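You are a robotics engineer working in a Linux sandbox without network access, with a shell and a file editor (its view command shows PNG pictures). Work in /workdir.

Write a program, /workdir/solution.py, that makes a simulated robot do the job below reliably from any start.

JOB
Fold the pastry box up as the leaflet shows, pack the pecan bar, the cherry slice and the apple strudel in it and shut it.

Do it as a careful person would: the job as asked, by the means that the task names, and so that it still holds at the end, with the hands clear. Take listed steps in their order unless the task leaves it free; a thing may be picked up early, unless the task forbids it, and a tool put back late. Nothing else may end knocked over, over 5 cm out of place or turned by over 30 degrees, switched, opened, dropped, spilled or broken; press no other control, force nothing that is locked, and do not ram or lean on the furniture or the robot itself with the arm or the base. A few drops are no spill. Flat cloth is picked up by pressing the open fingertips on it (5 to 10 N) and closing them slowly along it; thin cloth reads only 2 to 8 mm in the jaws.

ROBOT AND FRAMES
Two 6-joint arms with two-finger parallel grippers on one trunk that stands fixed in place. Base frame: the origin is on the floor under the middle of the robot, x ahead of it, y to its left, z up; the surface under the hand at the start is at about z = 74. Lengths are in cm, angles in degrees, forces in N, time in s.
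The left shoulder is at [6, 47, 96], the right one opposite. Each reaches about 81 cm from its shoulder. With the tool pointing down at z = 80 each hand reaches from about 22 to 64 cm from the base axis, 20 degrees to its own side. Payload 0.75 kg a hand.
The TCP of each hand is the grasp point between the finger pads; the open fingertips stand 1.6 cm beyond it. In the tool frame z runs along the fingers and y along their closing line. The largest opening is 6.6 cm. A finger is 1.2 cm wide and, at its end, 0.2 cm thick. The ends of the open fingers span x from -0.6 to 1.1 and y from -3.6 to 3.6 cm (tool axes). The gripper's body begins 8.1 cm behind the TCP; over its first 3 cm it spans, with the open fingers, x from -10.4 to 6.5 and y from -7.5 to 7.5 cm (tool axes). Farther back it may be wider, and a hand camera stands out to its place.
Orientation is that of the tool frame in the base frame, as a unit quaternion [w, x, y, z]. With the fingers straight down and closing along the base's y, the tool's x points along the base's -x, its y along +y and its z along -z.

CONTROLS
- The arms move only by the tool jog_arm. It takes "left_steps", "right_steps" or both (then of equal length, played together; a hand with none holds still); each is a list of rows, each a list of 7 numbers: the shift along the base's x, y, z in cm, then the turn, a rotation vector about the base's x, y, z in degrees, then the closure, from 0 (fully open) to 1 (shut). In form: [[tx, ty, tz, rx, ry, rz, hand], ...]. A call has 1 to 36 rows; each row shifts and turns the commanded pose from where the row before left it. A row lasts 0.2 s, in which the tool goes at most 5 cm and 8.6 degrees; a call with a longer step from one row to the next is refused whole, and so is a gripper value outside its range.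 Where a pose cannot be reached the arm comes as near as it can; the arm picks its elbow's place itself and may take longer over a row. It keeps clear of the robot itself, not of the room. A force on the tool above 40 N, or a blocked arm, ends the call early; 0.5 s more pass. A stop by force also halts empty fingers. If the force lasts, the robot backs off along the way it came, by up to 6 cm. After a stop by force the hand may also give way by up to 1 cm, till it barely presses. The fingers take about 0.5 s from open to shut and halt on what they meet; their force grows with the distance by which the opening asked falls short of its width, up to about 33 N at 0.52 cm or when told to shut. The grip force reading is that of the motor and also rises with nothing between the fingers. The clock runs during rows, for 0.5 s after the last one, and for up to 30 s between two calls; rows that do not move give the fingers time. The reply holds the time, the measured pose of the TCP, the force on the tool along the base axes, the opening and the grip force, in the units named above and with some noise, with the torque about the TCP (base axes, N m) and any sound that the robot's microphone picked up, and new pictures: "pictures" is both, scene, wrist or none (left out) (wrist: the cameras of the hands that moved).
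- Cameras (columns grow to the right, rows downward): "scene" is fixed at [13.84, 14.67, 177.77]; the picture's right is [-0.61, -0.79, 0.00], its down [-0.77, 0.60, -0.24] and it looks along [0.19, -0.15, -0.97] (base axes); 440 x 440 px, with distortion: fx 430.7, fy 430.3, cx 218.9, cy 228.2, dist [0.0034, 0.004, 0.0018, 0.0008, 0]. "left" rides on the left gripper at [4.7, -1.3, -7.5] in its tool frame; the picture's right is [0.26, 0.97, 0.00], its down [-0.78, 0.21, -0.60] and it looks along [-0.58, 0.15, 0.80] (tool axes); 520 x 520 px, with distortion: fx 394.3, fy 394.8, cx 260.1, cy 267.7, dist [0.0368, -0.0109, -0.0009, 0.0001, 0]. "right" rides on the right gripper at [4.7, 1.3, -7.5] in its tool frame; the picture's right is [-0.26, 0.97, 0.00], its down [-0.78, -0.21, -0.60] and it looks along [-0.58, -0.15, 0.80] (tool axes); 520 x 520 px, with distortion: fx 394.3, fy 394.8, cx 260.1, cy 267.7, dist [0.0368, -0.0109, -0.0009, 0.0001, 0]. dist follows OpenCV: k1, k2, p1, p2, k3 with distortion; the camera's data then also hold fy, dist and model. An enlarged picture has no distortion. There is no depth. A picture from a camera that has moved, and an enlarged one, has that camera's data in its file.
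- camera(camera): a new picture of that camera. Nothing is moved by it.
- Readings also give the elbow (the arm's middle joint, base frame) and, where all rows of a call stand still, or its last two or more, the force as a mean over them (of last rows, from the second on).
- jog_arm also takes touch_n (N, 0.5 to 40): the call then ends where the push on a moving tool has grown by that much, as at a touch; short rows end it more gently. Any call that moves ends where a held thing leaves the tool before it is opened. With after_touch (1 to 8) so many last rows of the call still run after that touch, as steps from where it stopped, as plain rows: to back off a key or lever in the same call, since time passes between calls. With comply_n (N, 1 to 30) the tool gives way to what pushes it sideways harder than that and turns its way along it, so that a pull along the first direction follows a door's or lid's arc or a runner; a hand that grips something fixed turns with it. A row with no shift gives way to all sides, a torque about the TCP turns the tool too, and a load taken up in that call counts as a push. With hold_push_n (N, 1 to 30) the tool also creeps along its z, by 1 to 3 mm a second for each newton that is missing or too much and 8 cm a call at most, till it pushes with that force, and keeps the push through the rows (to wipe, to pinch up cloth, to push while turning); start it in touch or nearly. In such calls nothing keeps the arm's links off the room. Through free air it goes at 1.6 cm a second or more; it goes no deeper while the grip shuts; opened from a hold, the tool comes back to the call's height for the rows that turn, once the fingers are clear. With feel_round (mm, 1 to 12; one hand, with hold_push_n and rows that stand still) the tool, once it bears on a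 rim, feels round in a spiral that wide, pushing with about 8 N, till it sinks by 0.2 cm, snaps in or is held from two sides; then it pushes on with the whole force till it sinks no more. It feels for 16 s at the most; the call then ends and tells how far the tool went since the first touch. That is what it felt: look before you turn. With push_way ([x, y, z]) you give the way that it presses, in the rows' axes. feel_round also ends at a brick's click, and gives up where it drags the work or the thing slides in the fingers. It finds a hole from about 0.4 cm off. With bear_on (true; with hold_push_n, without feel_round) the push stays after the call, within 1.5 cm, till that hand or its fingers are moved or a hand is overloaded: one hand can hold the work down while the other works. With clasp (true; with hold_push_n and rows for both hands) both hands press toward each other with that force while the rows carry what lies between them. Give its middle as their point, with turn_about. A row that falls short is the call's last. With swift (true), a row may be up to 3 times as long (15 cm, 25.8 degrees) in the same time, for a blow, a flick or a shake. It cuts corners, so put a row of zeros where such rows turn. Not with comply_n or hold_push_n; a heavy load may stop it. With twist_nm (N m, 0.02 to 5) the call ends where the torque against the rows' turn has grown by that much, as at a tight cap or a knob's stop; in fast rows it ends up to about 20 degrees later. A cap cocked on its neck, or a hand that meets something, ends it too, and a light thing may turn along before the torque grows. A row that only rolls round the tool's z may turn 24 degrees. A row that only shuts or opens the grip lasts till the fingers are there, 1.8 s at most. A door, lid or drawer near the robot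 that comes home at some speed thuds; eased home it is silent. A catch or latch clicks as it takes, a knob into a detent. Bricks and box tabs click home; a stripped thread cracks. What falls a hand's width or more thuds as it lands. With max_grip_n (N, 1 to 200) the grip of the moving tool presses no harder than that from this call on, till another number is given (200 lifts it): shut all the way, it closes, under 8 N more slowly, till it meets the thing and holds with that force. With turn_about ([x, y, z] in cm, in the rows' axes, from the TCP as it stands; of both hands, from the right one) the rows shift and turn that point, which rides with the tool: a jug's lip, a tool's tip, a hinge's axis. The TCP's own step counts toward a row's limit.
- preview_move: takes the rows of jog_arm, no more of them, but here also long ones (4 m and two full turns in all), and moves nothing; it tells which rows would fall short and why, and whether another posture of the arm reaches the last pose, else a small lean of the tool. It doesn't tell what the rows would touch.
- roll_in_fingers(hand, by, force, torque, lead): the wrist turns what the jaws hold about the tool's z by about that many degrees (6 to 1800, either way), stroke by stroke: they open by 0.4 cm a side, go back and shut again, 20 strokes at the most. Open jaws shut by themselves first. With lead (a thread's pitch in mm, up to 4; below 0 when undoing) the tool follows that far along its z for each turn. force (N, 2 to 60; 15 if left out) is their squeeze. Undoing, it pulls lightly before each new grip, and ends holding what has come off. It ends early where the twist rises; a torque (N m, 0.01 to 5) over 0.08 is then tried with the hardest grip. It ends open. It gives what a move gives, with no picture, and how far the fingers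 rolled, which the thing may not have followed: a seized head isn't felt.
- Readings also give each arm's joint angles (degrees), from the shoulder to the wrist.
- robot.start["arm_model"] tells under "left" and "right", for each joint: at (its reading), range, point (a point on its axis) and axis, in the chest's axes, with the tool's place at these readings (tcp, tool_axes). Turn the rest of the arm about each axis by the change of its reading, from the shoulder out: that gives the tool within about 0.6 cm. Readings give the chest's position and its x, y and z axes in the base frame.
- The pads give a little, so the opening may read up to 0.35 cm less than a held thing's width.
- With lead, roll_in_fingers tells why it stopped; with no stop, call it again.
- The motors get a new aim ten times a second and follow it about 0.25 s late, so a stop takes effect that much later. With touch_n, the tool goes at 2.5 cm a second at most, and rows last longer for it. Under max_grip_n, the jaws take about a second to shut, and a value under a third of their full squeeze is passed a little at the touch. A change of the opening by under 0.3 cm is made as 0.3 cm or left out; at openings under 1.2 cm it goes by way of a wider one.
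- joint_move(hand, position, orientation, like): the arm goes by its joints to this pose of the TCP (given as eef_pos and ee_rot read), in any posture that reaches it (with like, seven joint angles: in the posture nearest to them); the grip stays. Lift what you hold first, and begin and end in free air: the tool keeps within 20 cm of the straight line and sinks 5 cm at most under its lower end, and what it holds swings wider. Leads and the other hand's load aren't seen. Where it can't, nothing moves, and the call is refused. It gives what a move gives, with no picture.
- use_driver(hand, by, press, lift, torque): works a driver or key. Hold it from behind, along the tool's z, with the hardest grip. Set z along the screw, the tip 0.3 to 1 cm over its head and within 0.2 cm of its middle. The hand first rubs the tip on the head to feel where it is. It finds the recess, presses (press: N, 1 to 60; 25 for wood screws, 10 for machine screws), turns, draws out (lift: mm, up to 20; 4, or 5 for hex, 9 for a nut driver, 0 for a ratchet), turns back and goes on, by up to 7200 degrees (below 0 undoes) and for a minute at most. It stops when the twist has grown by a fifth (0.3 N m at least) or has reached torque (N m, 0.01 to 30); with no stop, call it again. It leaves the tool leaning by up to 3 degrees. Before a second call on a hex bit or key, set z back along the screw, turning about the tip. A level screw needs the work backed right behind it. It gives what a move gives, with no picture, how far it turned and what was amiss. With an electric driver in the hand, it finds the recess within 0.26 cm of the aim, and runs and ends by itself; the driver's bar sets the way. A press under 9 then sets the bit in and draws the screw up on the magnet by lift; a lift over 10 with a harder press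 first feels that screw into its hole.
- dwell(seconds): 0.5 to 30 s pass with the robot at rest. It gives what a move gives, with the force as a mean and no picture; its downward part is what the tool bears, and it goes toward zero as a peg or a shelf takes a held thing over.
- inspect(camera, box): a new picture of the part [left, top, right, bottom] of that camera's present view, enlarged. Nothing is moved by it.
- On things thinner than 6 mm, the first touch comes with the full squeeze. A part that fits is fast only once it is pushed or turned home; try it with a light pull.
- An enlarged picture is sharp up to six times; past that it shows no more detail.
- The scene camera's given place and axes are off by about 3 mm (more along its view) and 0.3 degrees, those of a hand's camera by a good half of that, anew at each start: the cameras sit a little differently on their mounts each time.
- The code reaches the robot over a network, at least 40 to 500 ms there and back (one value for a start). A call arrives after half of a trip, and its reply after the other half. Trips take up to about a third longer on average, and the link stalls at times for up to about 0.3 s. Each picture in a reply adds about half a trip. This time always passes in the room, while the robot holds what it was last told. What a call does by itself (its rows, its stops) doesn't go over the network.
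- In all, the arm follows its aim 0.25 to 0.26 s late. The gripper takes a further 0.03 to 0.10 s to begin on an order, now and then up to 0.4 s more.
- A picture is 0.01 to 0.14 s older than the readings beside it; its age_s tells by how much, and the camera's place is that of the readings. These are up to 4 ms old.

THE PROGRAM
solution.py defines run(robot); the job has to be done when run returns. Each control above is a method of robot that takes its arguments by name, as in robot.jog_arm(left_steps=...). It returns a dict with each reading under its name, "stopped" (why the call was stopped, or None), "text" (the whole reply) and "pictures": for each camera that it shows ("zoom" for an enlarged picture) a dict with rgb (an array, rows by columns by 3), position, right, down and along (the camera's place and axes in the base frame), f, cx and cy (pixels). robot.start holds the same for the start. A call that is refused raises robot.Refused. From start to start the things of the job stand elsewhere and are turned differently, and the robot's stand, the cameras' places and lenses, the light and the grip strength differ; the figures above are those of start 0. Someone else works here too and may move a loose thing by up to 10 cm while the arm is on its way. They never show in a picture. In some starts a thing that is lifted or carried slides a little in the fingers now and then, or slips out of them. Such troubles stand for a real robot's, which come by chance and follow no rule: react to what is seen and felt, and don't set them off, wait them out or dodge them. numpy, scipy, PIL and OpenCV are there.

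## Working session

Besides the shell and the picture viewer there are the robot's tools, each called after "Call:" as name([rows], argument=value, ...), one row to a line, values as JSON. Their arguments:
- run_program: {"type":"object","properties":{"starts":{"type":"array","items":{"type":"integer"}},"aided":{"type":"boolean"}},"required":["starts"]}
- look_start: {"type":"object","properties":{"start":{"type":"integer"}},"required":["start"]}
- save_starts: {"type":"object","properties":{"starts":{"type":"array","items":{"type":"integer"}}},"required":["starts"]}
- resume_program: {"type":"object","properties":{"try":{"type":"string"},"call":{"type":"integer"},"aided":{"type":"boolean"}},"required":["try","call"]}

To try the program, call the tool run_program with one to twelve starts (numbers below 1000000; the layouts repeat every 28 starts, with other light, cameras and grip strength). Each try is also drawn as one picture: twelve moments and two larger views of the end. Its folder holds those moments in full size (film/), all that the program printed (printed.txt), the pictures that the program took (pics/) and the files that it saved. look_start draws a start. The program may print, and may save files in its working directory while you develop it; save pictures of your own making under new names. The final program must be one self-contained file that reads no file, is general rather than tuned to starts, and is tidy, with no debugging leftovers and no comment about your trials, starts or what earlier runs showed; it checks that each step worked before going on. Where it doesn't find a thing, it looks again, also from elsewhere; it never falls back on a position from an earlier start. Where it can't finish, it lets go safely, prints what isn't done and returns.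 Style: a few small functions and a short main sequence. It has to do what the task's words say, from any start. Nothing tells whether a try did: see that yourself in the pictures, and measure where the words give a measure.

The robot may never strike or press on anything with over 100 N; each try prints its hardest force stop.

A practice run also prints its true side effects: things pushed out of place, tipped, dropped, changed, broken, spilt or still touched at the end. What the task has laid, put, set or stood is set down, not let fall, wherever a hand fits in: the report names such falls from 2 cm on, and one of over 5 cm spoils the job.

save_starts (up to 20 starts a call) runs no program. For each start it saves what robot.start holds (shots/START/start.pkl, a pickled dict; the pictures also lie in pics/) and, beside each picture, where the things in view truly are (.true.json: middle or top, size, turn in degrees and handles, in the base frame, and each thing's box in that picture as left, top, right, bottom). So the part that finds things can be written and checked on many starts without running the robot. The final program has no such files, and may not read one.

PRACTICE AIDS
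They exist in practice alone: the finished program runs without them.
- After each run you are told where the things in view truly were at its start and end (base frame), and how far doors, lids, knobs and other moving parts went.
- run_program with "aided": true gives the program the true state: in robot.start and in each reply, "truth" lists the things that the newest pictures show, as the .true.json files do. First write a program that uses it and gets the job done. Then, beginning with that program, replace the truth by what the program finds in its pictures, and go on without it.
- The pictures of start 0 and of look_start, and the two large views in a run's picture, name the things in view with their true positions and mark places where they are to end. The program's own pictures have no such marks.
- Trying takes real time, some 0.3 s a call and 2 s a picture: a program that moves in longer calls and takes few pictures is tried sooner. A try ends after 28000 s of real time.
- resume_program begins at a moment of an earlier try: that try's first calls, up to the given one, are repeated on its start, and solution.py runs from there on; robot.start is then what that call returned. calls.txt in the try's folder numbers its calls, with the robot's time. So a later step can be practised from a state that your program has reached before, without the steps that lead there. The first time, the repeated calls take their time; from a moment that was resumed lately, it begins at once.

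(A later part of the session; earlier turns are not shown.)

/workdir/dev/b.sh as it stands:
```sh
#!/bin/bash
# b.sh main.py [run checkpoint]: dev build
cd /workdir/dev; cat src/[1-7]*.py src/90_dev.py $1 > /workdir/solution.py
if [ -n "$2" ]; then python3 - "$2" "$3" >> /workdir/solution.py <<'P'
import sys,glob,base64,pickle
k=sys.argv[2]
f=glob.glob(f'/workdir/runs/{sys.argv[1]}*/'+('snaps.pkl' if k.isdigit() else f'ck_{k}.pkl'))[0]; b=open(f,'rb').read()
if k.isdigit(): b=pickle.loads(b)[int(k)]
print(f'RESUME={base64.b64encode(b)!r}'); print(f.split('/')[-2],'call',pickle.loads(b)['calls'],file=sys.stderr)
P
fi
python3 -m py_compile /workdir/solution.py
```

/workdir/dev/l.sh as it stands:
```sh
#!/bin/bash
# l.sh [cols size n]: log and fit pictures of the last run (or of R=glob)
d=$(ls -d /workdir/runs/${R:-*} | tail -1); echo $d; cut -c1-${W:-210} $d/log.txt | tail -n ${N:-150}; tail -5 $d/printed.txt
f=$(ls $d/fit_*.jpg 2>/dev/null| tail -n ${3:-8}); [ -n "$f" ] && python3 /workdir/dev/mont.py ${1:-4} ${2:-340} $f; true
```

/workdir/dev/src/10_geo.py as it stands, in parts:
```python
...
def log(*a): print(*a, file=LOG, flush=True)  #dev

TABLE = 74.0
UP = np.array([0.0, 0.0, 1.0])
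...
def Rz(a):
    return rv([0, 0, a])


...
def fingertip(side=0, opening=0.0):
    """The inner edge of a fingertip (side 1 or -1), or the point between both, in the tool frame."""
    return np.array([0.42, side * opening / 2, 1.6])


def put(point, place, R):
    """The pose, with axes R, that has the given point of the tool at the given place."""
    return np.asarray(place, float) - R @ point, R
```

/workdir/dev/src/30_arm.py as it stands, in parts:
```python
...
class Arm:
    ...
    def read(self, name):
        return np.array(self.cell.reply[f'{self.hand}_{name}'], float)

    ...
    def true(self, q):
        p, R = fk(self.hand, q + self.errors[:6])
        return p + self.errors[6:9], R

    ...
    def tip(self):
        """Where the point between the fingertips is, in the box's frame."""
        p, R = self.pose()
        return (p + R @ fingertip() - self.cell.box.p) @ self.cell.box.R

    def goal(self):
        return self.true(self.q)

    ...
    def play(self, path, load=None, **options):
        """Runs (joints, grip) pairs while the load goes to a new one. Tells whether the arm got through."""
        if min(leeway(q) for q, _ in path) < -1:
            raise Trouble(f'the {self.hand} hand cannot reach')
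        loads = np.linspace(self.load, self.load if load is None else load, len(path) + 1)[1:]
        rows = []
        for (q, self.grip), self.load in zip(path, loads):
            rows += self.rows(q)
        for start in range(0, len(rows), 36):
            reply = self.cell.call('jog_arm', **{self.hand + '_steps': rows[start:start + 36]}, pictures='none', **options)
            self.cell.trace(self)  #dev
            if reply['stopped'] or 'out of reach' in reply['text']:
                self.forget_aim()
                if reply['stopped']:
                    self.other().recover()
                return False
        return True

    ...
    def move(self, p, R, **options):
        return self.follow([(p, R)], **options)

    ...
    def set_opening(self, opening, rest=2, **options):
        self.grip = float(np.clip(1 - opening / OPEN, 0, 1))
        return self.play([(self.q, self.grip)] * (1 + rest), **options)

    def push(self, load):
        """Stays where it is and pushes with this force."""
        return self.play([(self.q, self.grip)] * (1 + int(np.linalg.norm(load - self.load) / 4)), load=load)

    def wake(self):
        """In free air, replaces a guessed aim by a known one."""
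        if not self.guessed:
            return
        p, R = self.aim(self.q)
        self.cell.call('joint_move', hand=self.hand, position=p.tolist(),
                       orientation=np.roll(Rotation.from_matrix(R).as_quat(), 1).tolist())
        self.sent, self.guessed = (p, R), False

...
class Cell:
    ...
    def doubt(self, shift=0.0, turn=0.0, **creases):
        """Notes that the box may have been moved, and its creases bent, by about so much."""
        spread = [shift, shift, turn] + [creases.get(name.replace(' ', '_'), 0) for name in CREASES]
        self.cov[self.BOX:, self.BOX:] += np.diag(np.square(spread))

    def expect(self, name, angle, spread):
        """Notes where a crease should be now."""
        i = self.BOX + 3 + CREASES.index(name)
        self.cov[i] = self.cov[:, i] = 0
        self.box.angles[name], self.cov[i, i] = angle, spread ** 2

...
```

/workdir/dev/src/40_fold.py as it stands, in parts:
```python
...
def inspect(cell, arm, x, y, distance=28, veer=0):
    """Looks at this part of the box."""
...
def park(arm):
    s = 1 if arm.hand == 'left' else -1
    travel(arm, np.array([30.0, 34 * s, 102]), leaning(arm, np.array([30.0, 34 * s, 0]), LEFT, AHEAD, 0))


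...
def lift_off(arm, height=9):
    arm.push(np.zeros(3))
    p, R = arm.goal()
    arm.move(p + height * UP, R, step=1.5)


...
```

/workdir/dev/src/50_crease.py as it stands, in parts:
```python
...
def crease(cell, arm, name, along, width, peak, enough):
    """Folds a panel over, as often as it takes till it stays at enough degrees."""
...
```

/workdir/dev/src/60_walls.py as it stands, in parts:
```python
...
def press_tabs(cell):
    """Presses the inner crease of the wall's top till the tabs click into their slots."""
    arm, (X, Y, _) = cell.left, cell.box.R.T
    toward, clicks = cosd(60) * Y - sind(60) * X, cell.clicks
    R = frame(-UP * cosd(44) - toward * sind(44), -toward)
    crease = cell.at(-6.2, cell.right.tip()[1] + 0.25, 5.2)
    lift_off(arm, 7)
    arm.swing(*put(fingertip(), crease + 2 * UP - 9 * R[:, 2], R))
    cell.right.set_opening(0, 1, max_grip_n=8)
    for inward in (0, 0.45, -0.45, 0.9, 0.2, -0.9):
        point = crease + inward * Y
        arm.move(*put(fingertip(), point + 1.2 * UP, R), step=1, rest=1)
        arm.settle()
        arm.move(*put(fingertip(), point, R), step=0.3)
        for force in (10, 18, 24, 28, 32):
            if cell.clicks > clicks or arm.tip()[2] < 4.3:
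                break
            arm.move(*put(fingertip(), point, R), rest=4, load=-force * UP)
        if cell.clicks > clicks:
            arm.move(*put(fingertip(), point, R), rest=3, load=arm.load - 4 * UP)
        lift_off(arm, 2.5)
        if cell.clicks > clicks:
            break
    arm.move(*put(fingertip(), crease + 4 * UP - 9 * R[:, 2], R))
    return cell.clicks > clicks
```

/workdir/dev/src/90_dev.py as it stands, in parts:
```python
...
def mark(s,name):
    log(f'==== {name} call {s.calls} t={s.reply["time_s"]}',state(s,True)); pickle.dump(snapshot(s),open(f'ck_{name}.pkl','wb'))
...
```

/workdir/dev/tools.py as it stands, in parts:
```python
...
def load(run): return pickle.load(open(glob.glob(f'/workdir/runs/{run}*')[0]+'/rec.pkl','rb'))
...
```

```bash
cd /workdir/dev; sed -n 110,320p src/20_vis.py
```

```text
        for name, change in zip(CREASES, step[6:]):
            box.angles[name] += change
        return box

    def edges(self, eye):
        """The edges seen from eye: points, directions, weights, panels."""
        frames = self.frames()
        R = np.array([frames[n][0] for n in NAMES])
        p = np.array([frames[n][1] for n in NAMES])
        local_eye = np.einsum('kji,kj->ki', R, eye - p)
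        view = local_eye[RIM_PANEL]
        rim_seen = ((view[:, :2] - RIM_POINT) * RIM_OUT).sum(1) > 0
        bend = np.array([self.angles[n] for n in NAMES])[np.maximum(RIM_PANEL, RIM_OTHER % 255)]
        crease = RIM_OTHER != 255
        points, weights, index = [], [], []
        for z, face_seen in ((THICK, view[:, 2] > THICK), (0.0, view[:, 2] < 0)):
            weight = np.where(face_seen != rim_seen, 1.0, 0.5 * face_seen)
            weight = np.where(crease, 0.4 * face_seen * (bend > 30), weight)
            inset = crease * (z / 2) * np.tan(np.radians(np.clip(bend, 0, 110) / 2))
            keep = np.flatnonzero(weight > 0)
            points.append(np.column_stack([RIM_POINT - inset[:, None] * RIM_OUT, np.full(len(bend), z)])[keep])
            weights.append(weight[keep])
            index.append(keep)
        points, weights, index = map(np.concatenate, (points, weights, index))
        panel = RIM_PANEL[index]
        along = np.column_stack([-RIM_OUT[index, 1], RIM_OUT[index, 0], 0 * index])
        points = np.einsum('nij,nj->ni', R[panel], points) + p[panel]
        along = np.einsum('nij,nj->ni', R[panel], along)
        seen = np.ones(len(points), bool)
        for k in range(len(NAMES)):
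            local = (points - p[k]) @ R[k]
            face = THICK if local_eye[k, 2] > THICK / 2 else 0.0
            t = (face - local[:, 2]) / (local_eye[k, 2] - local[:, 2] + 1e-9)
            hit = local + t[:, None] * (local_eye[k] - local)
            seen &= ~((t > 0.004) & (t < 1) & (panel_at(hit) == k) & (panel != k))
        return points[seen], along[seen], weights[seen], panel[seen]

    def motions(self, points, panel, centre):
        """How the points move with each entry of a step."""
        rad, frames = np.pi / 180, self.frames()
        columns = [rad * np.cross(e, points - centre) for e in np.eye(3)]
        columns += [np.tile(e, (len(points), 1)) for e in np.eye(3)]
        for name in CREASES:
            _, point, axis, _ = PANELS[name]
            R, p = frames[name]
            carried = np.array([descends(n, name) for n in NAMES])[panel]
            columns.append(rad * carried[:, None] * np.cross(R @ [*axis, 0], points - R @ [*point, THICK / 2] - p))
        return np.stack(columns, -1)


def finger_corners(side, opening):
    return np.array([(x, side * (opening / 2 + y), z) for z, xs, ys in
                     ((1.6, (-0.07, 0.9), (0, 0.2)), (-8.1, (-2.1, 2.9), (0.0, 4.3))) for x in xs for y in ys])


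class View:
    """An undistorted picture with its camera, and maps of how edge-like each pixel is."""
    TURNS = 12

    def __init__(self, picture, eye, axes, hand_pose=None, opening=None):
        self.eye, self.axes = eye, axes
        self.f = np.array([picture['f'], picture.get('fy', picture['f'])])
        self.c = np.array([picture['cx'], picture['cy']])
        K = np.array([[self.f[0], 0, self.c[0]], [0, self.f[1], self.c[1]], [0, 0, 1]])
        dist = np.array(picture.get('dist', np.zeros(5)), float)
        self.rgb = cv2.undistort(np.ascontiguousarray(picture['rgb'], np.uint8), K, dist)
        self.size = np.array(self.rgb.shape[1::-1])
        self.clear = np.zeros(self.rgb.shape[:2], np.uint8)
        self.clear[8:-8, 6:-6] = 1
        if hand_pose is not None:
            self.hide_fingers(hand_pose, opening)
        self.tensor = self.edge_tensor()
        self.maps = {}

    def pixels(self, points):
        q = (np.asarray(points, float) - self.eye) @ self.axes
        return q[..., :2] / np.maximum(q[..., 2:], 0.3) * self.f + self.c

    def hide_fingers(self, pose, opening):
        mask = np.zeros_like(self.clear)
        for side in (-1, 1):
            corners = finger_corners(side, opening)
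            corners[4:] = corners[:4] + 0.8 * (corners[4:] - corners[:4])
            cv2.fillConvexPoly(mask, cv2.convexHull(np.int32(self.pixels(corners @ pose[1].T + pose[0]))), 1)
        self.clear[cv2.dilate(mask, np.ones((23, 23))) > 0] = 0

    def edge_tensor(self):
        log = np.log(cv2.GaussianBlur(np.float32(self.rgb), (0, 0), 0.9) + 12)
        r, g, b = cv2.split(log)
        xx = yy = xy = 0
        for channel in ((r + g + b) / 3, 3.5 * (r - g), 1.5 * (g - b)):
            dx, dy = (cv2.Sobel(channel, cv2.CV_32F, i, 1 - i, scale=1 / 8) for i in (1, 0))
            xx, yy, xy = xx + dx * dx, yy + dy * dy, xy + dx * dy
        return np.dstack([xx - yy, 2 * xy, xx + yy]) * self.clear[..., None]

    def edge_maps(self, blur):
        """For each direction of an edge's normal, how near each pixel is to such an edge (0 to 1)."""
        if blur not in self.maps:
            shrink = max(1, blur // 2)
            maps = []
            for a in np.arange(self.TURNS) * 2 * np.pi / self.TURNS:
                m = self.tensor @ np.float32([np.cos(a), np.sin(a), -0.4]) / 0.6
                m = np.maximum(m, 0) / (self.tensor[..., 2] + 0.035 ** 2)
                m = cv2.dilate(cv2.blur(m, (3, 3)), np.ones((shrink + 1 - shrink % 2,) * 2))[::shrink, ::shrink]
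                maps.append(cv2.GaussianBlur(m, (0, 0), 0.6 * blur / shrink))
            maps = np.array(maps)
            maps[:, [0, -1]] = maps[:, :, [0, -1]] = 0
            self.maps[blur] = maps, shrink
        return self.maps[blur]

    def linearised(self, box, centre, margin=0):
        """Pixels of the box's edges, their normals, weights and how they move with a step."""
        points, along, weight, panel = box.edges(self.eye)
        uv = self.pixels(points)
        keep = ((points - self.eye) @ self.axes[:, 2] > 2) & (uv > -margin).all(1) & (uv < self.size + margin).all(1)
        if not margin:
            cell = np.clip(uv, 0, self.size - 1).astype(int)
            keep &= self.clear[cell[:, 1], cell[:, 0]] > 0
        points, along, weight, panel, uv = (a[keep] for a in (points, along, weight, panel, uv))
        q = (points - self.eye) @ self.axes
        project = (self.axes.T[None, :2] - (q[:, :2] / q[:, 2:])[..., None] * self.axes[:, 2]) \
            * (self.f / q[:, 2:])[..., None]
        tangent = np.einsum('nij,nj->ni', project, along)
        length = np.linalg.norm(tangent, axis=1) + 1e-9
        normal = np.column_stack([-tangent[:, 1], tangent[:, 0]]) / length[:, None]
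        return uv, normal, weight * np.sqrt(length / 25), project @ box.motions(points, panel, centre), panel


def search(view, box, centre, prior, blurs, rng):
    """The step, drawn from ever narrower clouds, that lays the box's edges best on the picture's."""
    mean, cov, stiffness = np.zeros(len(prior)), prior, np.linalg.inv(prior)
    for blur in blurs:
        uv, normal, weight, moves, _ = view.linearised(box.stepped(mean, centre), centre, 4 * blur)
        if len(uv) < 10:
            break
        pick = rng.permutation(len(uv))[:260]
        weight = weight[pick] * len(uv) / len(pick)
        maps, shrink = view.edge_maps(blur)
        turn = np.round(atand(normal[pick, 1], normal[pick, 0]) / 180 * View.TURNS).astype(int) % View.TURNS
        base, flat = mean, np.float32(moves[pick].transpose(2, 1, 0).reshape(len(mean), -1))
        for count in (2500, 800, 800):
            steps = rng.multivariate_normal(mean, cov, count, method='cholesky')
            cell = ((np.float32(steps - base) @ flat).reshape(count, 2, -1) + np.float32(uv[pick].T)) / shrink + 0.5
            u, v = (np.clip(cell[:, i], 0, maps.shape[2 - i] - 1).astype(np.int32) for i in (0, 1))
            score = maps[turn, v, u] @ weight - 0.7 * ((steps @ stiffness) * steps).sum(1)
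            best = steps[np.argsort(-score)[:40]]
            mean, cov = best.mean(0), 0.9 * np.cov(best.T) + 0.25 * cov
    return mean


def polish(view, box, centre, prior, step):
    """Least squares on the nearest edges: the step, its covariance, and the points' support and weight."""
    stiffness = np.linalg.inv(prior)
    for reach in (7, 5, 4, 3, 3):
        uv, normal, weight, moves, panel = view.linearised(box.stepped(step, centre), centre)
        if len(uv) < 10:
            return step, prior, 0 * weight, weight, panel
        offsets = np.arange(-reach, reach + 0.1, 0.5)
        at = np.float32(uv[:, None] + offsets[:, None] * normal[:, None])
        tensor = cv2.remap(view.tensor, at[..., 0], at[..., 1], cv2.INTER_LINEAR)
        nx, ny = normal.T
        power = np.einsum('nkc,cn->nk', tensor, [nx * nx - ny * ny, 2 * nx * ny, 0 * nx - 0.4]).clip(0) / 0.6
        peak = np.zeros_like(power, bool)
        peak[:, 1:-1] = (power[:, 1:-1] >= power[:, :-2]) & (power[:, 1:-1] > power[:, 2:])
        strength = peak * power / (tensor[..., 2] + 0.025 ** 2) * np.exp(-2 * (offsets / reach) ** 2)
        miss, support = offsets[strength.argmax(1)], strength.max(1)
        J, w = np.einsum('ni,nip->np', normal, moves), 0.1 * weight * support
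        H = (J.T * w) @ J + stiffness
        step = step + np.linalg.solve(H, J.T @ (w * miss) - stiffness @ step)
    return step, np.linalg.inv(H), support, weight, panel


def fit(view, box, centre, prior, tries=3):
    """A score, the step from this box to the one in the picture, its covariance, and the share of edges found."""
    rng, found = np.random.default_rng(0), []
    for attempt in range(tries + 1):
        step = np.zeros(len(prior))
        if attempt:
            step = search(view, box, centre, prior, (16, 8, 4, 2)[(attempt - 1) % 3:], rng)
        step, cov, support, weight, panel = polish(view, box, centre, prior, step)
        score = (support - 0.1) @ weight - 0.7 * step @ np.linalg.solve(prior, step)
        found.append((score, step, cov, support @ weight / (weight.sum() + 10)))
    view.scores = [round(f[0]) for f in found]  #dev
    return max(found, key=lambda f: f[0])


def candidates(view, box, reach, turn, count=6):
    """The likeliest places of the box within reach and turn of the given one."""
    maps, shrink = view.edge_maps(16)
    maps = maps - 0.8 * maps.mean(0)
    ticks = np.arange(-reach, reach + 0.1, 1.2)
    shifts = np.array([(x, y, 0) for x in ticks for y in ticks])
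    found = []
    for yaw in np.arange(-turn, turn + 0.1, 4):
        turned = Box(box.p, Rz(yaw) @ box.R, box.angles)
        points, along, weight, _ = (a[::7] for a in turned.edges(view.eye))
        uv = view.pixels(points + shifts[:, None])
        tangent = view.pixels(points + 0.1 * along + shifts[:, None]) - uv
        way = np.round(atand(tangent[..., 0], -tangent[..., 1]) / 180 * View.TURNS).astype(int) % View.TURNS
        u, v = (np.clip(uv[..., i] / shrink + 0.5, 0, maps.shape[2 - i] - 1).astype(int) for i in (0, 1))
        score = maps[way, v, u] @ weight
        found += [(score[i], yaw, shifts[i]) for i in np.argsort(-score)[:12]]
    best = []
    for _, yaw, shift in sorted(found, key=lambda f: -f[0]):
        if len(best) < count and all(np.linalg.norm(shift - s) + abs(yaw - y) / 3 > 4 for y, s in best):
            best.append((yaw, shift))
    return [Box(box.p + shift, Rz(yaw) @ box.R, box.angles) for yaw, shift in best]
```

```bash
cd /workdir; ls start0/pics shots | head -50; ls shots/15 shots/15/pics; python3 - <<'P'
import json,glob
for f in glob.glob('/workdir/shots/15/pics/*scene*.true.json'):
    d=json.load(open(f))
    for t in (d if isinstance(d,list) else d.get('things',d)): print(json.dumps(t)[:330])
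P
ls runs/061_start15 | head -30; grep -n "leaflet" -r dev/*.py | head
```

```text
shots:
0
1
10
11
12
13
14
15
16
17
18
19
2
20
21
22
23
24
25
26
27
3
4
5
6
7
8
9

start0/pics:
000_left.json
000_left.png
000_right.json
000_right.png
000_scene.json
000_scene.png
shots/15:
pics
start.pkl

shots/15/pics:
000_left.json
000_left.png
000_left.true.json
000_right.json
000_right.png
000_right.true.json
000_scene.json
000_scene.png
000_scene.true.json
{"name": "pastry box", "centre": [40.1, 19.1, 74.1], "size": [16.8, 17.8, 0.3], "yaw": 15.0, "tilt": 0, "foot_top_z": [74.0, 74.3], "box": [182, 139, 278, 199]}
{"name": "pecan bar", "centre": [47.5, -34.0, 75.6], "size": [3.8, 10.0, 2.4], "yaw": 115.0, "tilt": 0, "foot_top_z": [74.4, 76.8], "box": [251, 357, 323, 410]}
{"name": "pastry box inside", "top": [40.1, 19.3, 74.3], "size": [14.1, 14.1], "yaw": 15.0}
{"name": "cherry slice", "centre": [44.4, -27.3, 75.5], "size": [3.8, 10.0, 2.3], "yaw": 115.0, "tilt": 0, "foot_top_z": [74.4, 76.7], "box": [229, 320, 295, 368]}
{"name": "apple strudel", "centre": [41.2, -20.6, 75.8], "size": [4.0, 10.0, 2.8], "yaw": 113.0, "tilt": 0, "foot_top_z": [74.4, 77.2], "box": [209, 288, 271, 327]}
{"name": "pastry box front wall", "centre": [42.9, 8.3, 74.1], "moves": "turns", "axis": [-0.97, -0.25, 0.0], "pivot": [42.3, 10.5, 74.1], "now": -0.0, "shut_open": [90.0, 0.0], "box": [201, 185, 286, 214]}
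{"name": "pastry box left side", "centre": [29.8, 16.4, 74.1], "moves": "turns", "axis": [-0.25, 0.97, 0.0], "pivot": [32.0, 17.0, 74.1], "now": 0.0, "shut_open": [90.0, 0.0], "box": [165, 151, 201, 202]}
{"name": "pastry box wall top", "centre": [43.6, 5.8, 74.1], "moves": "turns", "axis": [-0.97, -0.25, 0.0], "pivot": [43.5, 6.1, 74.1], "now": -0.0, "shut_open": [90.0, 0.0], "box": [207, 198, 285, 215]}
{"name": "pastry box left front ear", "centre": [32.7, 5.4, 74.1], "handles": [[34.1, 3.4, 74.1]], "moves": "turns", "axis": [-0.97, -0.25, 0.0], "pivot": [31.9, 8.1, 74.1], "now": -0.0, "shut_open": [90.0, 0.0], "box": [180, 198, 206, 221]}
{"name": "pastry box inner wall", "centre": [44.2, 3.3, 74.1], "handles": [[44.6, 1.9, 74.1]], "moves": "turns", "axis": [-0.97, -0.25, 0.0], "pivot": [43.6, 5.5, 74.1], "now": -0.0, "shut_open": [90.0, 0.0], "box": [208, 201, 292, 230]}
{"name": "pastry box right side", "centre": [50.4, 21.8, 74.1], "moves": "turns", "axis": [0.25, -0.97, 0.0], "pivot": [48.2, 21.2, 74.1], "now": 0.0, "shut_open": [90.0, 0.0], "box": [253, 137, 298, 185]}
{"name": "pastry box back wall", "centre": [37.3, 29.9, 74.1], "moves": "turns", "axis": [0.97, 0.25, 0.0], "pivot": [37.9, 27.7, 74.1], "now": -0.0, "shut_open": [90.0, 0.0], "box": [179, 129, 252, 149]}
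{"name": "pastry box right front ear", "centre": [53.3, 10.7, 74.1], "handles": [[53.4, 8.5, 74.1]], "moves": "turns", "axis": [-0.97, -0.25, 0.0], "pivot": [52.6, 13.5, 74.1], "now": -0.0, "shut_open": [90.0, 0.0], "box": [280, 181, 304, 202]}
{"name": "pastry box left back ear", "centre": [27.0, 27.2, 74.1], "handles": [[27.4, 29.3, 74.1]], "moves": "turns", "axis": [0.97, 0.25, 0.0], "pivot": [27.6, 24.7, 74.1], "now": 0.0, "shut_open": [90.0, 0.0], "box": [162, 140, 182, 153]}
{"name": "pastry box right back ear", "centre": [47.6, 32.5, 74.1], "handles": [[46.7, 34.3, 74.1]], "moves": "turns", "axis": [0.97, 0.25, 0.0], "pivot": [48.3, 30.1, 74.1], "now": 0.0, "shut_open": [90.0, 0.0], "box": [248, 125, 270, 139]}
{"name": "pastry box lid", "centre": [34.6, 40.2, 74.1], "moves": "turns", "axis": [0.97, 0.25, 0.0], "pivot": [36.7, 32.1, 74.1], "now": 0.0, "shut_open": [90.0, 0.0], "box": [177, 95, 245, 139]}
calls.txt
ck_front up.pkl
ck_locked.pkl
ck_squeezed.pkl
film
film.png
fit_0366.jpg
log.txt
pics
printed.txt
replies.pkl
snaps.pkl
solution.py
```

View /workdir/start0/pics/000_scene.png

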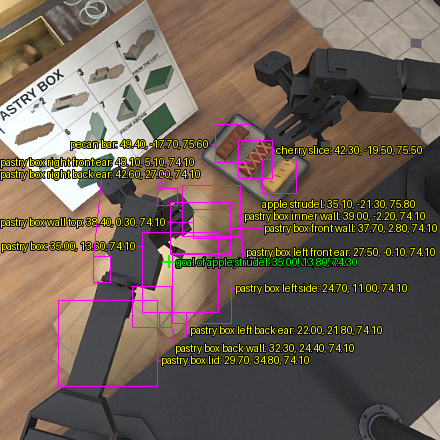

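```bash
cd /workdir; ls runs | head -8; ls runs/001*/pics runs/002*/pics | head -40; ls runs/001*
```

```text
002_start1
004_start1
005_start1
006_start26
007_start26
008_start24
009_start26
010_start26
runs/002_start1/pics:
000_left.json
000_left.png
000_right.json
000_right.png
000_scene.json
000_scene.pngls: cannot access 'runs/001*/pics': No such file or directory
ls: cannot access 'runs/001*': No such file or directory
```

```bash
cd /workdir; find runs -iname "*zoom*" | head -20; ls pics runs/002_start1 runs/004_start1/pics | head -40; du -sh runs
```

```text
runs/006_start26/pics/011_zoom.png
runs/006_start26/pics/007_zoom.json
runs/006_start26/pics/012_zoom.json
runs/006_start26/pics/004_zoom.png
runs/006_start26/pics/008_zoom.png
runs/006_start26/pics/003_zoom.json
runs/006_start26/pics/005_zoom.png
runs/006_start26/pics/002_zoom.json
runs/006_start26/pics/012_zoom.png
runs/006_start26/pics/011_zoom.json
runs/006_start26/pics/007_zoom.png
runs/006_start26/pics/014_zoom.json
runs/006_start26/pics/008_zoom.json
runs/006_start26/pics/014_zoom.png
runs/006_start26/pics/016_zoom.json
runs/006_start26/pics/016_zoom.png
runs/006_start26/pics/004_zoom.json
runs/006_start26/pics/003_zoom.png
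runs/006_start26/pics/002_zoom.png
runs/006_start26/pics/005_zoom.json
pics:
blank.png
m0.png
m12.png
m24.png
t.png

runs/002_start1:
pics

runs/004_start1/pics:
000_left.json
000_left.png
000_right.json
000_right.png
000_scene.json
000_scene.png
001_zoom.json
001_zoom.png
002_zoom.json
002_zoom.png
003_zoom.json
003_zoom.png
004_zoom.json
004_zoom.png
005_zoom.json
005_zoom.png
006_zoom.json
006_zoom.png
007_zoom.json
007_zoom.png
008_right.json
008_right.png
009_left.json
009_left.png
010_zoom.json
010_zoom.png
011_zoom.json
011_zoom.png
586M	runs
```

```bash
cd /workdir; python3 dev/mont.py 4 340 runs/004_start1/pics/*zoom.png; cat dev/mont.py
```

```text
import sys,glob
from PIL import Image, ImageDraw
import numpy as np
cols=int(sys.argv[1]); sz=int(sys.argv[2]); f=sys.argv[3:]
a=[]
for x in f:
    im=Image.open(x).convert('RGB').resize((sz,sz),Image.LANCZOS); ImageDraw.Draw(im).text((3,3),x.split('/')[-1][:-4],fill=(255,255,0)); a.append(np.array(im))
while len(a)%cols: a.append(a[0]*0)
Image.fromarray(np.vstack([np.hstack(a[i:i+cols]) for i in range(0,len(a),cols)])).save('/workdir/pics/t.png')
```

View /workdir/pics/t.png

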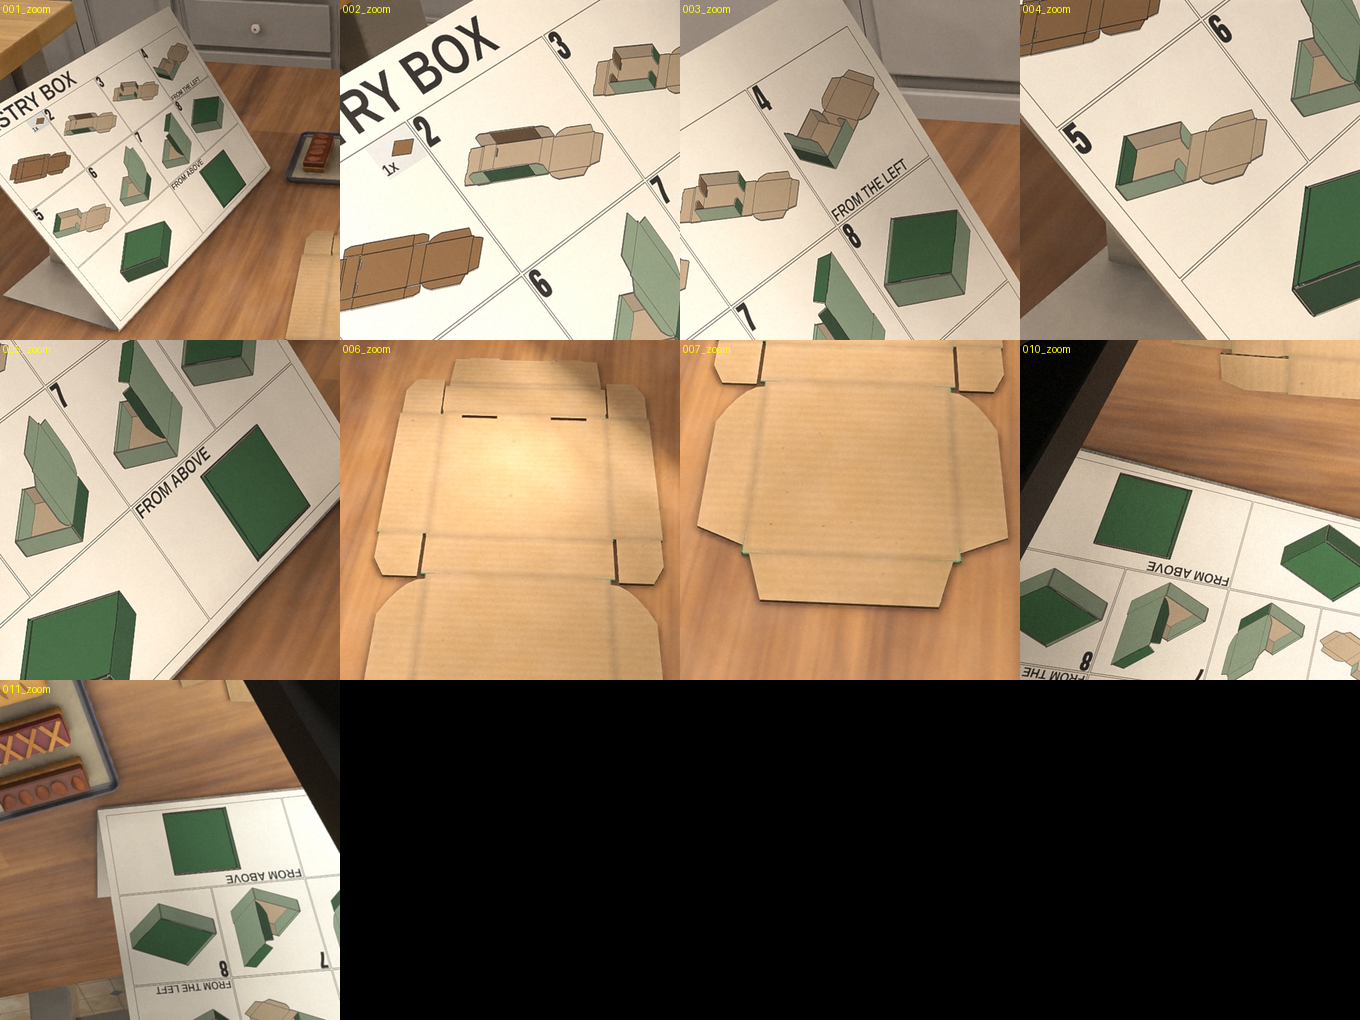

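```bash
cd /workdir/dev; python3 - <<'P'
s=open('src/60_walls.py').read()
old=s[s.index("        for force in (10, 18, 24, 28, 32):"):s.index("        lift_off(arm, 2.5)")]
new='''        for force in (10, 18, 24, 28, 31, 33, 33, 33):
            if arm.tip()[2] < 4.2:
                break
            arm.move(*put(fingertip(), point, R), rest=5, load=-force * UP)
'''
s=s.replace(old,new)
s+='''

def shift_box(cell, place, yaw):
    """Slides the box by its front wall, which is between the right hand's fingers."""
    arm, box = cell.right, cell.box
    turn = Rz(yaw) @ box.R.T
    arm.push(np.zeros(3))
    arm.set_opening(0, 3, max_grip_n=20)
    p, R = arm.goal()
    arm.move(place + turn @ (p - box.p) + 0.2 * UP, turn @ R, step=1, turn=2.5, rest=1)
    arm.set_opening(3)
    lift_off(arm)
    box.p, box.R = np.array(place, float), Rz(yaw)
    cell.doubt(1, 3)
'''
open('src/60_walls.py','w').write(s)
P
cat > m1.py <<'P'
def main(cell):
    L,Rr=cell.left,cell.right
    cell.verbose=1
    log('press',press_tabs(cell))
    for n in ('front','top','inner','left','right'): cell.expect(n,89,1)
    for n in ('left front ear','right front ear'): cell.expect(n,90,0.5)
    shift_box(cell,np.array([41,4,TABLE]),0); cell.verbose=0
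    park(Rr)
    inspect(cell,L,0,22,34); cell.mark('shifted')
    crease(cell,L,'flap',0,3.7,170,92); cell.mark('flap')
    crease(cell,L,'left wing',23,3.7,150,78); cell.mark('lw')
    crease(cell,L,'right wing',23,3.7,150,78); cell.mark('rw')
P
./b.sh m1.py 061 squeezed
```

```text
061_start15 call 342
```

Call:
resume_program(try="061_start15", call=342, aided=true)

```text
start 15: the program ran to its end; ended at 1101 s after 257 calls; force stops 0; side effects: none; picture: runs/062_start15/film.png
truly, at the start (base frame, cm): pastry box middle [40.1, 19.1, 74.1], turned 15.0 degrees; pecan bar middle [47.5, -34.0, 75.6], turned 115.0 degrees; pastry box inside top [40.1, 19.3, 74.3], turned 15.0 degrees; cherry slice middle [44.4, -27.3, 75.5], turned 115.0 degrees; apple strudel middle [41.2, -20.6, 75.8], turned 113.0 degrees; pastry box front wall middle [42.9, 8.3, 74.1], turned to -0.0 degrees (shut 90.0, open 0.0); pastry box left side middle [29.8, 16.4, 74.1], turned to 0.0 degrees (shut 90.0, open 0.0); pastry box wall top middle [43.6, 5.8, 74.1], turned to -0.0 degrees (shut 90.0, open 0.0); pastry box left front ear middle [32.7, 5.4, 74.1], turned to -0.0 degrees (shut 90.0, open 0.0); pastry box inner wall middle [44.2, 3.3, 74.1], turned to -0.0 degrees (shut 90.0, open 0.0); pastry box right side middle [50.4, 21.8, 74.1], turned to 0.0 degrees (shut 90.0, open 0.0); pastry box back wall middle [37.3, 29.9, 74.1], turned to -0.0 degrees (shut 90.0, open 0.0); pastry box right front ear middle [53.3, 10.7, 74.1], turned to -0.0 degrees (shut 90.0, open 0.0); pastry box left back ear middle [27.0, 27.2, 74.1], turned to 0.0 degrees (shut 90.0, open 0.0); pastry box right back ear middle [47.6, 32.5, 74.1], turned to 0.0 degrees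 (shut 90.0, open 0.0); pastry box lid middle [34.6, 40.2, 74.1], turned to 0.0 degrees (shut 90.0, open 0.0)
truly, at the end (base frame, cm): pastry box middle [42.1, 1.9, 74.2], turned -2.0 degrees; pecan bar middle [47.5, -34.0, 75.6], turned 115.0 degrees; pastry box inside top [42.1, 2.1, 74.3], turned -2.0 degrees; cherry slice middle [44.4, -27.3, 75.5], turned 115.0 degrees; apple strudel middle [41.2, -20.6, 75.8], turned 113.0 degrees; pastry box right lid wing middle [50.9, 23.8, 75.9], turned to 86.7 degrees (shut 90.0, open 0.0); pastry box lid middle [42.9, 23.7, 74.1], turned to 0.0 degrees (shut 90.0, open 0.0); pastry box lid flap middle [43.2, 32.0, 76.0], turned to 93.8 degrees (shut 90.0, open 0.0); pastry box left lid wing middle [34.7, 24.3, 75.9], turned to 83.6 degrees (shut 90.0, open 0.0); pastry box back wall middle [42.5, 13.1, 74.1], turned to -0.0 degrees (shut 90.0, open 0.0); pastry box right back ear middle [48.3, 10.1, 76.5], turned to 93.4 degrees (shut 90.0, open 0.0); pastry box right side middle [50.6, 1.6, 76.4], turned to 88.6 degrees (shut 90.0, open 0.0); pastry box left side middle [33.7, 2.2, 76.4], turned to 88.6 degrees (shut 90.0, open 0.0); box leaflet middle [71.7, 11.9, 87.3], turned -75.0 degrees; baking tray middle [44.4, -27.3, 74.5], turned 115.0 degrees; pastry box wall top middle [41.8, -6.7, 78.7], turned to 79.3 degrees (shut 90.0, open 0.0)
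truly, parts that move: pastry box front wall turns from 90 (shut) to 0 (open) degrees: -0 at the start, -0 to 90.6 on the way, 89.5 at the end; pastry box left side turns from 90 (shut) to 0 (open) degrees: 0 at the start, 0 to 88.7 on the way, 88.6 at the end; pastry box wall top turns from 90 (shut) to 0 (open) degrees: -0 at the start, -0.1 to 81.2 on the way, 79.3 at the end; pastry box left front ear turns from 90 (shut) to 0 (open) degrees: -0 at the start, -0 to 102 on the way, 89.6 at the end; pastry box inner wall turns from 90 (shut) to 0 (open) degrees: -0 at the start, -0 to 129.2 on the way, 99.7 at the end; pastry box right side turns from 90 (shut) to 0 (open) degrees: 0 at the start, 0 to 88.7 on the way, 88.6 at the end; pastry box back wall turns from 90 (shut) to 0 (open) degrees: -0 at the start, -1.7 to -0 on the way, -0 at the end; pastry box right front ear turns from 90 (shut) to 0 (open) degrees: -0 at the start, -0 to 97.3 on the way, 89.6 at the end
```

```bash
cd /workdir/dev; ./l.sh 4 340 8
```

```text
/workdir/runs/062_start15
343l 0.4,6.0,0.7 e0.5,-0.3,0.4 F-0,1,7 w0.16/0  front=90.6 top=58.4 inner=120.9 left=87.7 LFE=89.9 LBE=93.8 right=87.7 RFE=89.9 RBE=93.7 @37.5,11.3,0 
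344l -0.2,6.2,7.2 e-0.0,-0.1,-0.1 F0,-1,-4 w0.19/0  top=60.0 inner=119.4 z74.3 tilt1 
345l -9.5,-2.3,11.9 e2.4,2.6,-1.5 F3,-8,-4 w0.19/0  top=60.8 inner=118.7 z74.4 tilt2 
346l -11.7,-5.0,13.4 e-0.1,0.2,-0.2 F1,-9,-4 w0.19/0   z74.4 tilt2 
347r 2.6,-8.4,1.2 e-0.4,0.1,-0.3 F5,8,11 w0.90/9   
348l -6.4,-8.2,6.2 e-0.2,0.1,-0.1 F-3,5,3 w0.19/0   
349l -6.1,-8.4,6.4 e0.1,-0.1,0.0 F1,-1,3 w0.19/0   
350l -6.1,-8.1,6.2 e0.1,0.2,-0.2 F1,-2,2 w0.19/0   
351l -6.3,-8.3,6.3 e-0.1,0.0,-0.1 F-0,-0,-5 w0.19/0   
352l -6.2,-8.3,5.3 e-0.1,-0.0,0.1 F-2,4,5 w0.19/0   
353l -6.2,-8.4,5.2 e-0.0,-0.1,-0.0 F-1,4,10 w0.10/0   
354l -6.2,-8.4,5.2 e-0.0,-0.1,-0.0 F-0,-1,17 w0.03/0  top=62.2 inner=117.3 z74.3 tilt1 
355l -6.2,-8.3,5.2 e-0.1,-0.1,-0.0 F1,-0,22 w0.00/0  top=64.5 inner=115.2 z74.2 tilt1 
356l -6.2,-8.3,5.1 e-0.1,-0.0,-0.1 F-1,2,23 w0.00/0  top=67.6 inner=112.3 
357l -6.2,-8.3,5.1 e-0.0,0.0,-0.1 F1,3,24 w0.00/0  top=72.0 inner=108.2 
358l -6.2,-8.3,5.0 e-0.0,0.0,-0.2 F0,0,28 w0.00/0  front=89.7 top=76.1 inner=104.2 
359l -6.2,-8.2,5.0 e-0.0,0.0,-0.2 F0,-0,27 w0.00/0  top=80.2 inner=100.2  heard: click, click
360l -6.2,-8.2,5.0 e-0.0,0.0,-0.2 F-1,1,27 w0.00/0  top=80.8 inner=99.7 
361l -6.2,-8.4,5.0 e-0.0,-0.1,-0.2 F-1,2,2 w0.16/0  top=81.2 inner=99.3 z74.2 tilt1 
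362l -6.3,-8.3,7.4 e-0.1,-0.0,-0.3 F3,-8,-9 w0.22/0   @37.6,11.3,2 z75.7 tilt9 
363l -11.7,-5.1,15.7 e-0.0,0.1,-0.0 F3,-8,-5 w0.19/0   @37.6,11.1,0 z74.4 tilt1 
press True
364r 2.8,-8.8,0.7 e-0.2,-0.2,-0.8 F-2,-1,-1 w0.90/7   z74.6 tilt1 
365r 2.8,-8.8,0.5 e-0.2,-0.2,-1.0 F9,15,-2 w0.86/18   z74.3 tilt1 
366r 6.1,-16.4,1.1 e-0.2,-0.1,-0.6 F8,11,-5 w0.86/19   @41.1,3.5,-1 z74.9 tilt1 
367r 6.1,-16.4,1.1 e-0.2,-0.1,-0.6 F7,8,-5 w2.94/0  top=79.4 
368r 6.1,-16.4,1.2 e-0.2,-0.2,-0.5 F6,10,-5 w2.94/0   
369r 6.1,-16.3,10.3 e-0.1,0.0,-0.4 F1,2,-6 w2.94/0   
374   look22 q=0.71 142 [109, 142, 142, 142] step [-0.1 -0.2 -0.2  0.6 -0.   0.1] err [0.3 0.5 0.8] top=89±1(79) inner=89±1(100)
==== shifted call 374 t=725.1 front=89.5 top=79.4 inner=99.5 left=88.7 LFE=89.6 LBE=93.8 right=88.7 RFE=89.6 RBE=93.6 @41.1,3.5,-1
377   look23 q=0.82 68 [68, 68, 68, 68] step [-0.  -0.1  0.1  0.1 -0.   0. ] err [0.4 0.5 0.8] top=89±1(79) inner=89±1(100)
   expect flap 20
399   look24 q=0.84 68 [16, 68, 68, 68] step [-0.  -0.   0.1  0.1 -1.4 -0. ] err [0.5 0.4 0.9] top=89±1(79) inner=89±1(100) flap=15±4(16)
   expect flap 36
420   look25 q=0.85 109 [109, 109, 109, 109] step [-0.   0.   0.1  0.  -0.2 -0. ] err [0.6 0.4 1. ] top=89±1(79) inner=89±1(100) flap=37±4(38)
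   expect flap 98
443   look26 q=0.76 93 [90, 93, 93, 93] step [ 0.   0.  -0.   0.1  0.  -0. ] err [0.5 0.4 0.9] top=89±1(79) inner=89±1(100)
==== flap call 443 t=837.9 front=89.5 top=79.4 inner=99.5 flap=93.8 left=88.7 LFE=89.6 LBE=93.7 right=88.7 RFE=89.6 RBE=93.5 @41.3,2.6,-1
446   look27 q=0.76 77 [77, 77, 77, 76] step [ 0.  0.  0. -0. -0. -0.] err [0.5 0.4 1. ] top=89±1(79) inner=89±1(100)
   expect left wing 2
464   look28 q=0.76 75 [75, 75, 75, 75] step [ 0.   0.  -0.1  0.1 -0.1 -0. ] err [0.5 0.4 0.9] top=89±1(79) inner=89±1(100) LW=2±3(3)
   expect left wing 3
477   look29 q=0.75 75 [75, 74, 75, 74] step [ 0.  0. -0.  0. -0. -0.] err [0.5 0.4 0.8] top=89±1(79) inner=89±1(100) LW=3±3(4)
   expect left wing 28
497   look30 q=0.76 74 [37, 74, 74, 74] step [ 0.  -0.  -0.8  1.2  0.  -0. ] err [ 0.5  0.4 -0. ] top=89±1(79) inner=89±1(100) LW=26±5(24)
   expect left wing 36
511   look31 q=0.76 104 [41, 104, 104, 104] step [ 0.   0.  -0.5  0.4 -0.   0. ] err [0.6 0.4 0.5] top=89±1(79) inner=89±1(100) LW=36±4(37)
   expect left wing 86
532   look32 q=0.71 96 [96, 73, 96, 96] step [ 0.   0.  -0.3  0.1  0.   0. ] err [0.6 0.4 0.2] top=89±1(79) inner=89±1(100)
==== lw call 532 t=988.0 front=89.5 top=79.3 inner=99.6 flap=93.8 left=88.6 LFE=89.6 LBE=93.6 LW=83.7 right=88.6 RFE=89.6 RBE=93.4 @42.3,2.1,-2
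535   look33 q=0.61 186 [186, 186, 186, 186] step [-0.2 -0.1 -0.1  0.   0.   0. ] err [0.6 0.5 0.1] top=89±1(79) inner=89±1(100)
   expect right wing 14
554   look34 q=0.62 186 [186, 186, 186, 186] step [-0.2 -0.   0.2 -0.4  0.1  0. ] err [0.5 0.5 0.3] top=89±1(79) inner=89±1(100) RW=13±5(14)
   expect right wing 41
575   look35 q=0.61 211 [211, 186, 186, 211] step [-0.2 -0.1  0.2  0.  -0.   0. ] err [0.5 0.5 0.4] top=89±1(79) inner=89±1(100) RW=31±7(42)
   expect right wing 86
599   look36 q=0.61 213 [183, 213, 213, 213] step [-0.2 -0.  -0.4  0.4  0.   0. ] err [ 0.5  0.5 -0. ] top=89±1(79) inner=89±1(100)
==== rw call 599 t=1100.4 front=89.5 top=79.3 inner=99.7 flap=93.8 left=88.6 LFE=89.6 LBE=93.6 LW=83.6 right=88.6 RFE=89.6 RBE=93.4 RW=86.7 @42.1,1.9,-2
==== end call 599 t 1100.4 front=89.5 top=79.3 inner=99.7 flap=93.8 left=88.6 LFE=89.6 LBE=93.6 LW=83.6 right=88.6 RFE=89.6 RBE=93.4 RW=86.7 @42.1,1.9,-2
```

```bash
cd /workdir; cat > dev/lay.py <<'P'
import json,glob,numpy as np
def load(s):
    T={}
    for f in glob.glob(f'/workdir/shots/{s}/pics/*.true.json'):
        d=json.load(open(f))
        for t in (d if isinstance(d,list) else d.get('things',d)): T[t['name']]=t
    return T
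if __name__=='__main__':
    import matplotlib
P
python3 - <<'P'
import sys; sys.path.insert(0,'/workdir/dev')
import json,glob,numpy as np
from lay import load
names=set()
for s in range(28):
    T=load(s); names|=set(T)
    f=lambda n:(f"{T[n]['centre'][0]:.0f},{T[n]['centre'][1]:.0f},{T[n].get('yaw',0):.0f}" if n in T else '-')
    P=[T[n]['centre'] for n in('pecan bar','cherry slice','apple strudel') if n in T]
    print(s,'box',f('pastry box'),'pecan',f('pecan bar'),'cherry',f('cherry slice'),'str',f('apple strudel'),'leaf',f('box leaflet'),'d',[round(np.hypot(p[0]-6,p[1]+47)) for p in P])
print([n for n in names if not n.startswith('pastry box')])
P
python3 -c "import matplotlib; print(matplotlib.__version__)"
```

```text
0 box 35,14,14 pecan 49,-18,-166 cherry 42,-20,-166 str 35,-21,-168 leaf - d [52, 46, 39]
1 box 48,19,6 pecan 64,-15,-179 cherry 57,-15,-179 str 50,-16,179 leaf - d [67, 60, 54]
2 box 39,12,-11 pecan 44,-25,165 cherry 37,-23,165 str 30,-21,163 leaf - d [44, 39, 35]
3 box 41,9,-43 pecan 57,-27,-139 cherry 52,-32,-139 str 46,-37,-141 leaf - d [55, 48, 42]
4 box 31,8,-6 pecan 42,-25,4 cherry 50,-25,4 str 57,-24,2 leaf - d [42, 49, 56]
5 box 41,12,-32 pecan 54,-28,-166 cherry 47,-30,-166 str 40,-32,-168 leaf - d [52, 45, 37]
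6 box 32,20,21 pecan 32,-19,11 cherry 39,-17,11 str 46,-16,9 leaf - d [38, 44, 51]
7 box 51,17,3 pecan 56,-25,57 cherry 60,-19,57 str 64,-13,55 leaf - d [54, 61, 67]
8 box 46,12,19 pecan 40,-28,127 cherry 35,-23,127 str 31,-17,125 leaf - d [38, 38, 39]
9 box 30,16,-11 pecan 40,-22,-47 cherry 45,-27,-47 str 50,-32,-49 leaf - d [42, 44, 46]
10 box 44,-1,-16 pecan 35,-30,-25 cherry 42,-33,-25 str 49,-36,-27 leaf - d [34, 39, 44]
11 box 35,19,-12 pecan 39,-22,-163 cherry 32,-24,-162 str 25,-26,-165 leaf - d [42, 35, 28]
12 box 46,18,-2 pecan 43,-21,134 cherry 38,-16,134 str 32,-11,132 leaf - d [45, 44, 45]
13 box 33,21,25 pecan 36,-9,-120 cherry 33,-16,-120 str 29,-22,-122 leaf - d [48, 41, 34]
14 box 36,19,-17 pecan 38,-19,-157 cherry 32,-22,-157 str 25,-25,-159 leaf - d [43, 36, 29]
15 box 40,19,15 pecan 48,-34,115 cherry 44,-27,115 str 41,-21,113 leaf - d [43, 43, 44]
16 box 47,17,-10 pecan 48,-21,-54 cherry 52,-27,-54 str 57,-33,-56 leaf - d [50, 51, 53]
17 box 47,4,13 pecan 41,-32,29 cherry 48,-28,29 str 54,-24,27 leaf - d [38, 46, 53]
18 box 47,11,-16 pecan 29,-24,13 cherry 36,-22,13 str 43,-20,11 leaf - d [32, 39, 46]
19 box 36,18,-6 pecan 35,-10,-15 cherry 42,-11,-15 str 49,-13,-17 leaf - d [47, 51, 55]
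20 box 45,4,-11 pecan 36,-41,113 cherry 33,-35,113 str 30,-28,111 leaf - d [30, 30, 31]
21 box 51,12,-6 pecan 52,-18,-127 cherry 47,-24,-127 str 43,-30,-129 leaf - d [54, 47, 41]
22 box 47,20,27 pecan 39,-20,-16 cherry 46,-22,-16 str 53,-24,-18 leaf - d [43, 47, 53]
23 box 34,4,16 pecan 42,-27,-128 cherry 37,-33,-128 str 33,-39,-130 leaf - d [41, 34, 28]
24 box 49,18,-20 pecan 51,-32,116 cherry 48,-26,116 str 44,-19,114 leaf - d [47, 47, 47]
25 box 36,16,14 pecan 51,-13,-91 cherry 51,-20,-90 str 51,-28,-93 leaf - d [56, 52, 49]
26 box 46,1,0 pecan 57,-31,162 cherry 50,-28,162 str 42,-26,160 leaf - d [53, 47, 42]
27 box 30,7,-17 pecan 30,-38,-23 cherry 37,-41,-23 str 44,-44,-25 leaf - d [26, 32, 38]
['cherry slice', 'apple strudel', 'baking tray', 'pecan bar']Traceback (most recent call last):
  File "<string>", line 1, in <module>
    import matplotlib; print(matplotlib.__version__)
    ^^^^^^^^^^^^^^^^^
ModuleNotFoundError: No module named 'matplotlib'
```

```bash
cd /workdir; cat > dev/ortho.py <<'P'
import pickle,cv2,numpy as np,sys
def ortho(p,k=3,z=74,x0=10,x1=85,y0=-55,y1=65):
    xs=np.arange(x1,x0,-1/k); ys=np.arange(y1,y0,-1/k)
    X,Y=np.meshgrid(xs,ys,indexing='ij'); P=np.stack([X,Y,0*X+z],-1)-p['position']
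    Q=P@np.column_stack([p['right'],p['down'],p['along']]); u=p['f']*Q[...,0]/Q[...,2]+p['cx']; v=p['f']*Q[...,1]/Q[...,2]+p['cy']
    im=cv2.remap(np.ascontiguousarray(p['rgb']),np.float32(u),np.float32(v),cv2.INTER_LINEAR)
    for x in range(20,x1,20): cv2.line(im,(0,int((x1-x)*k)),(im.shape[1],int((x1-x)*k)),(0,255,255),1)
    for y in range(-40,y1,20): cv2.line(im,(int((y1-y)*k),0),(int((y1-y)*k),im.shape[0]),(0,255,255) if y else (255,0,0),1)
    return im
if __name__=='__main__':
    a=[]
    for s in range(28):
        d=pickle.load(open(f'shots/{s}/start.pkl','rb')); im=ortho(d['pictures']['scene']); cv2.putText(im,str(s),(3,18),0,0.7,(255,255,0),2); a.append(im)
    cv2.imwrite('pics/t.png',np.vstack([np.hstack(a[i:i+4]) for i in range(0,28,4)])[...,::-1])
P
python3 dev/ortho.py
```

```text
(no output)
```

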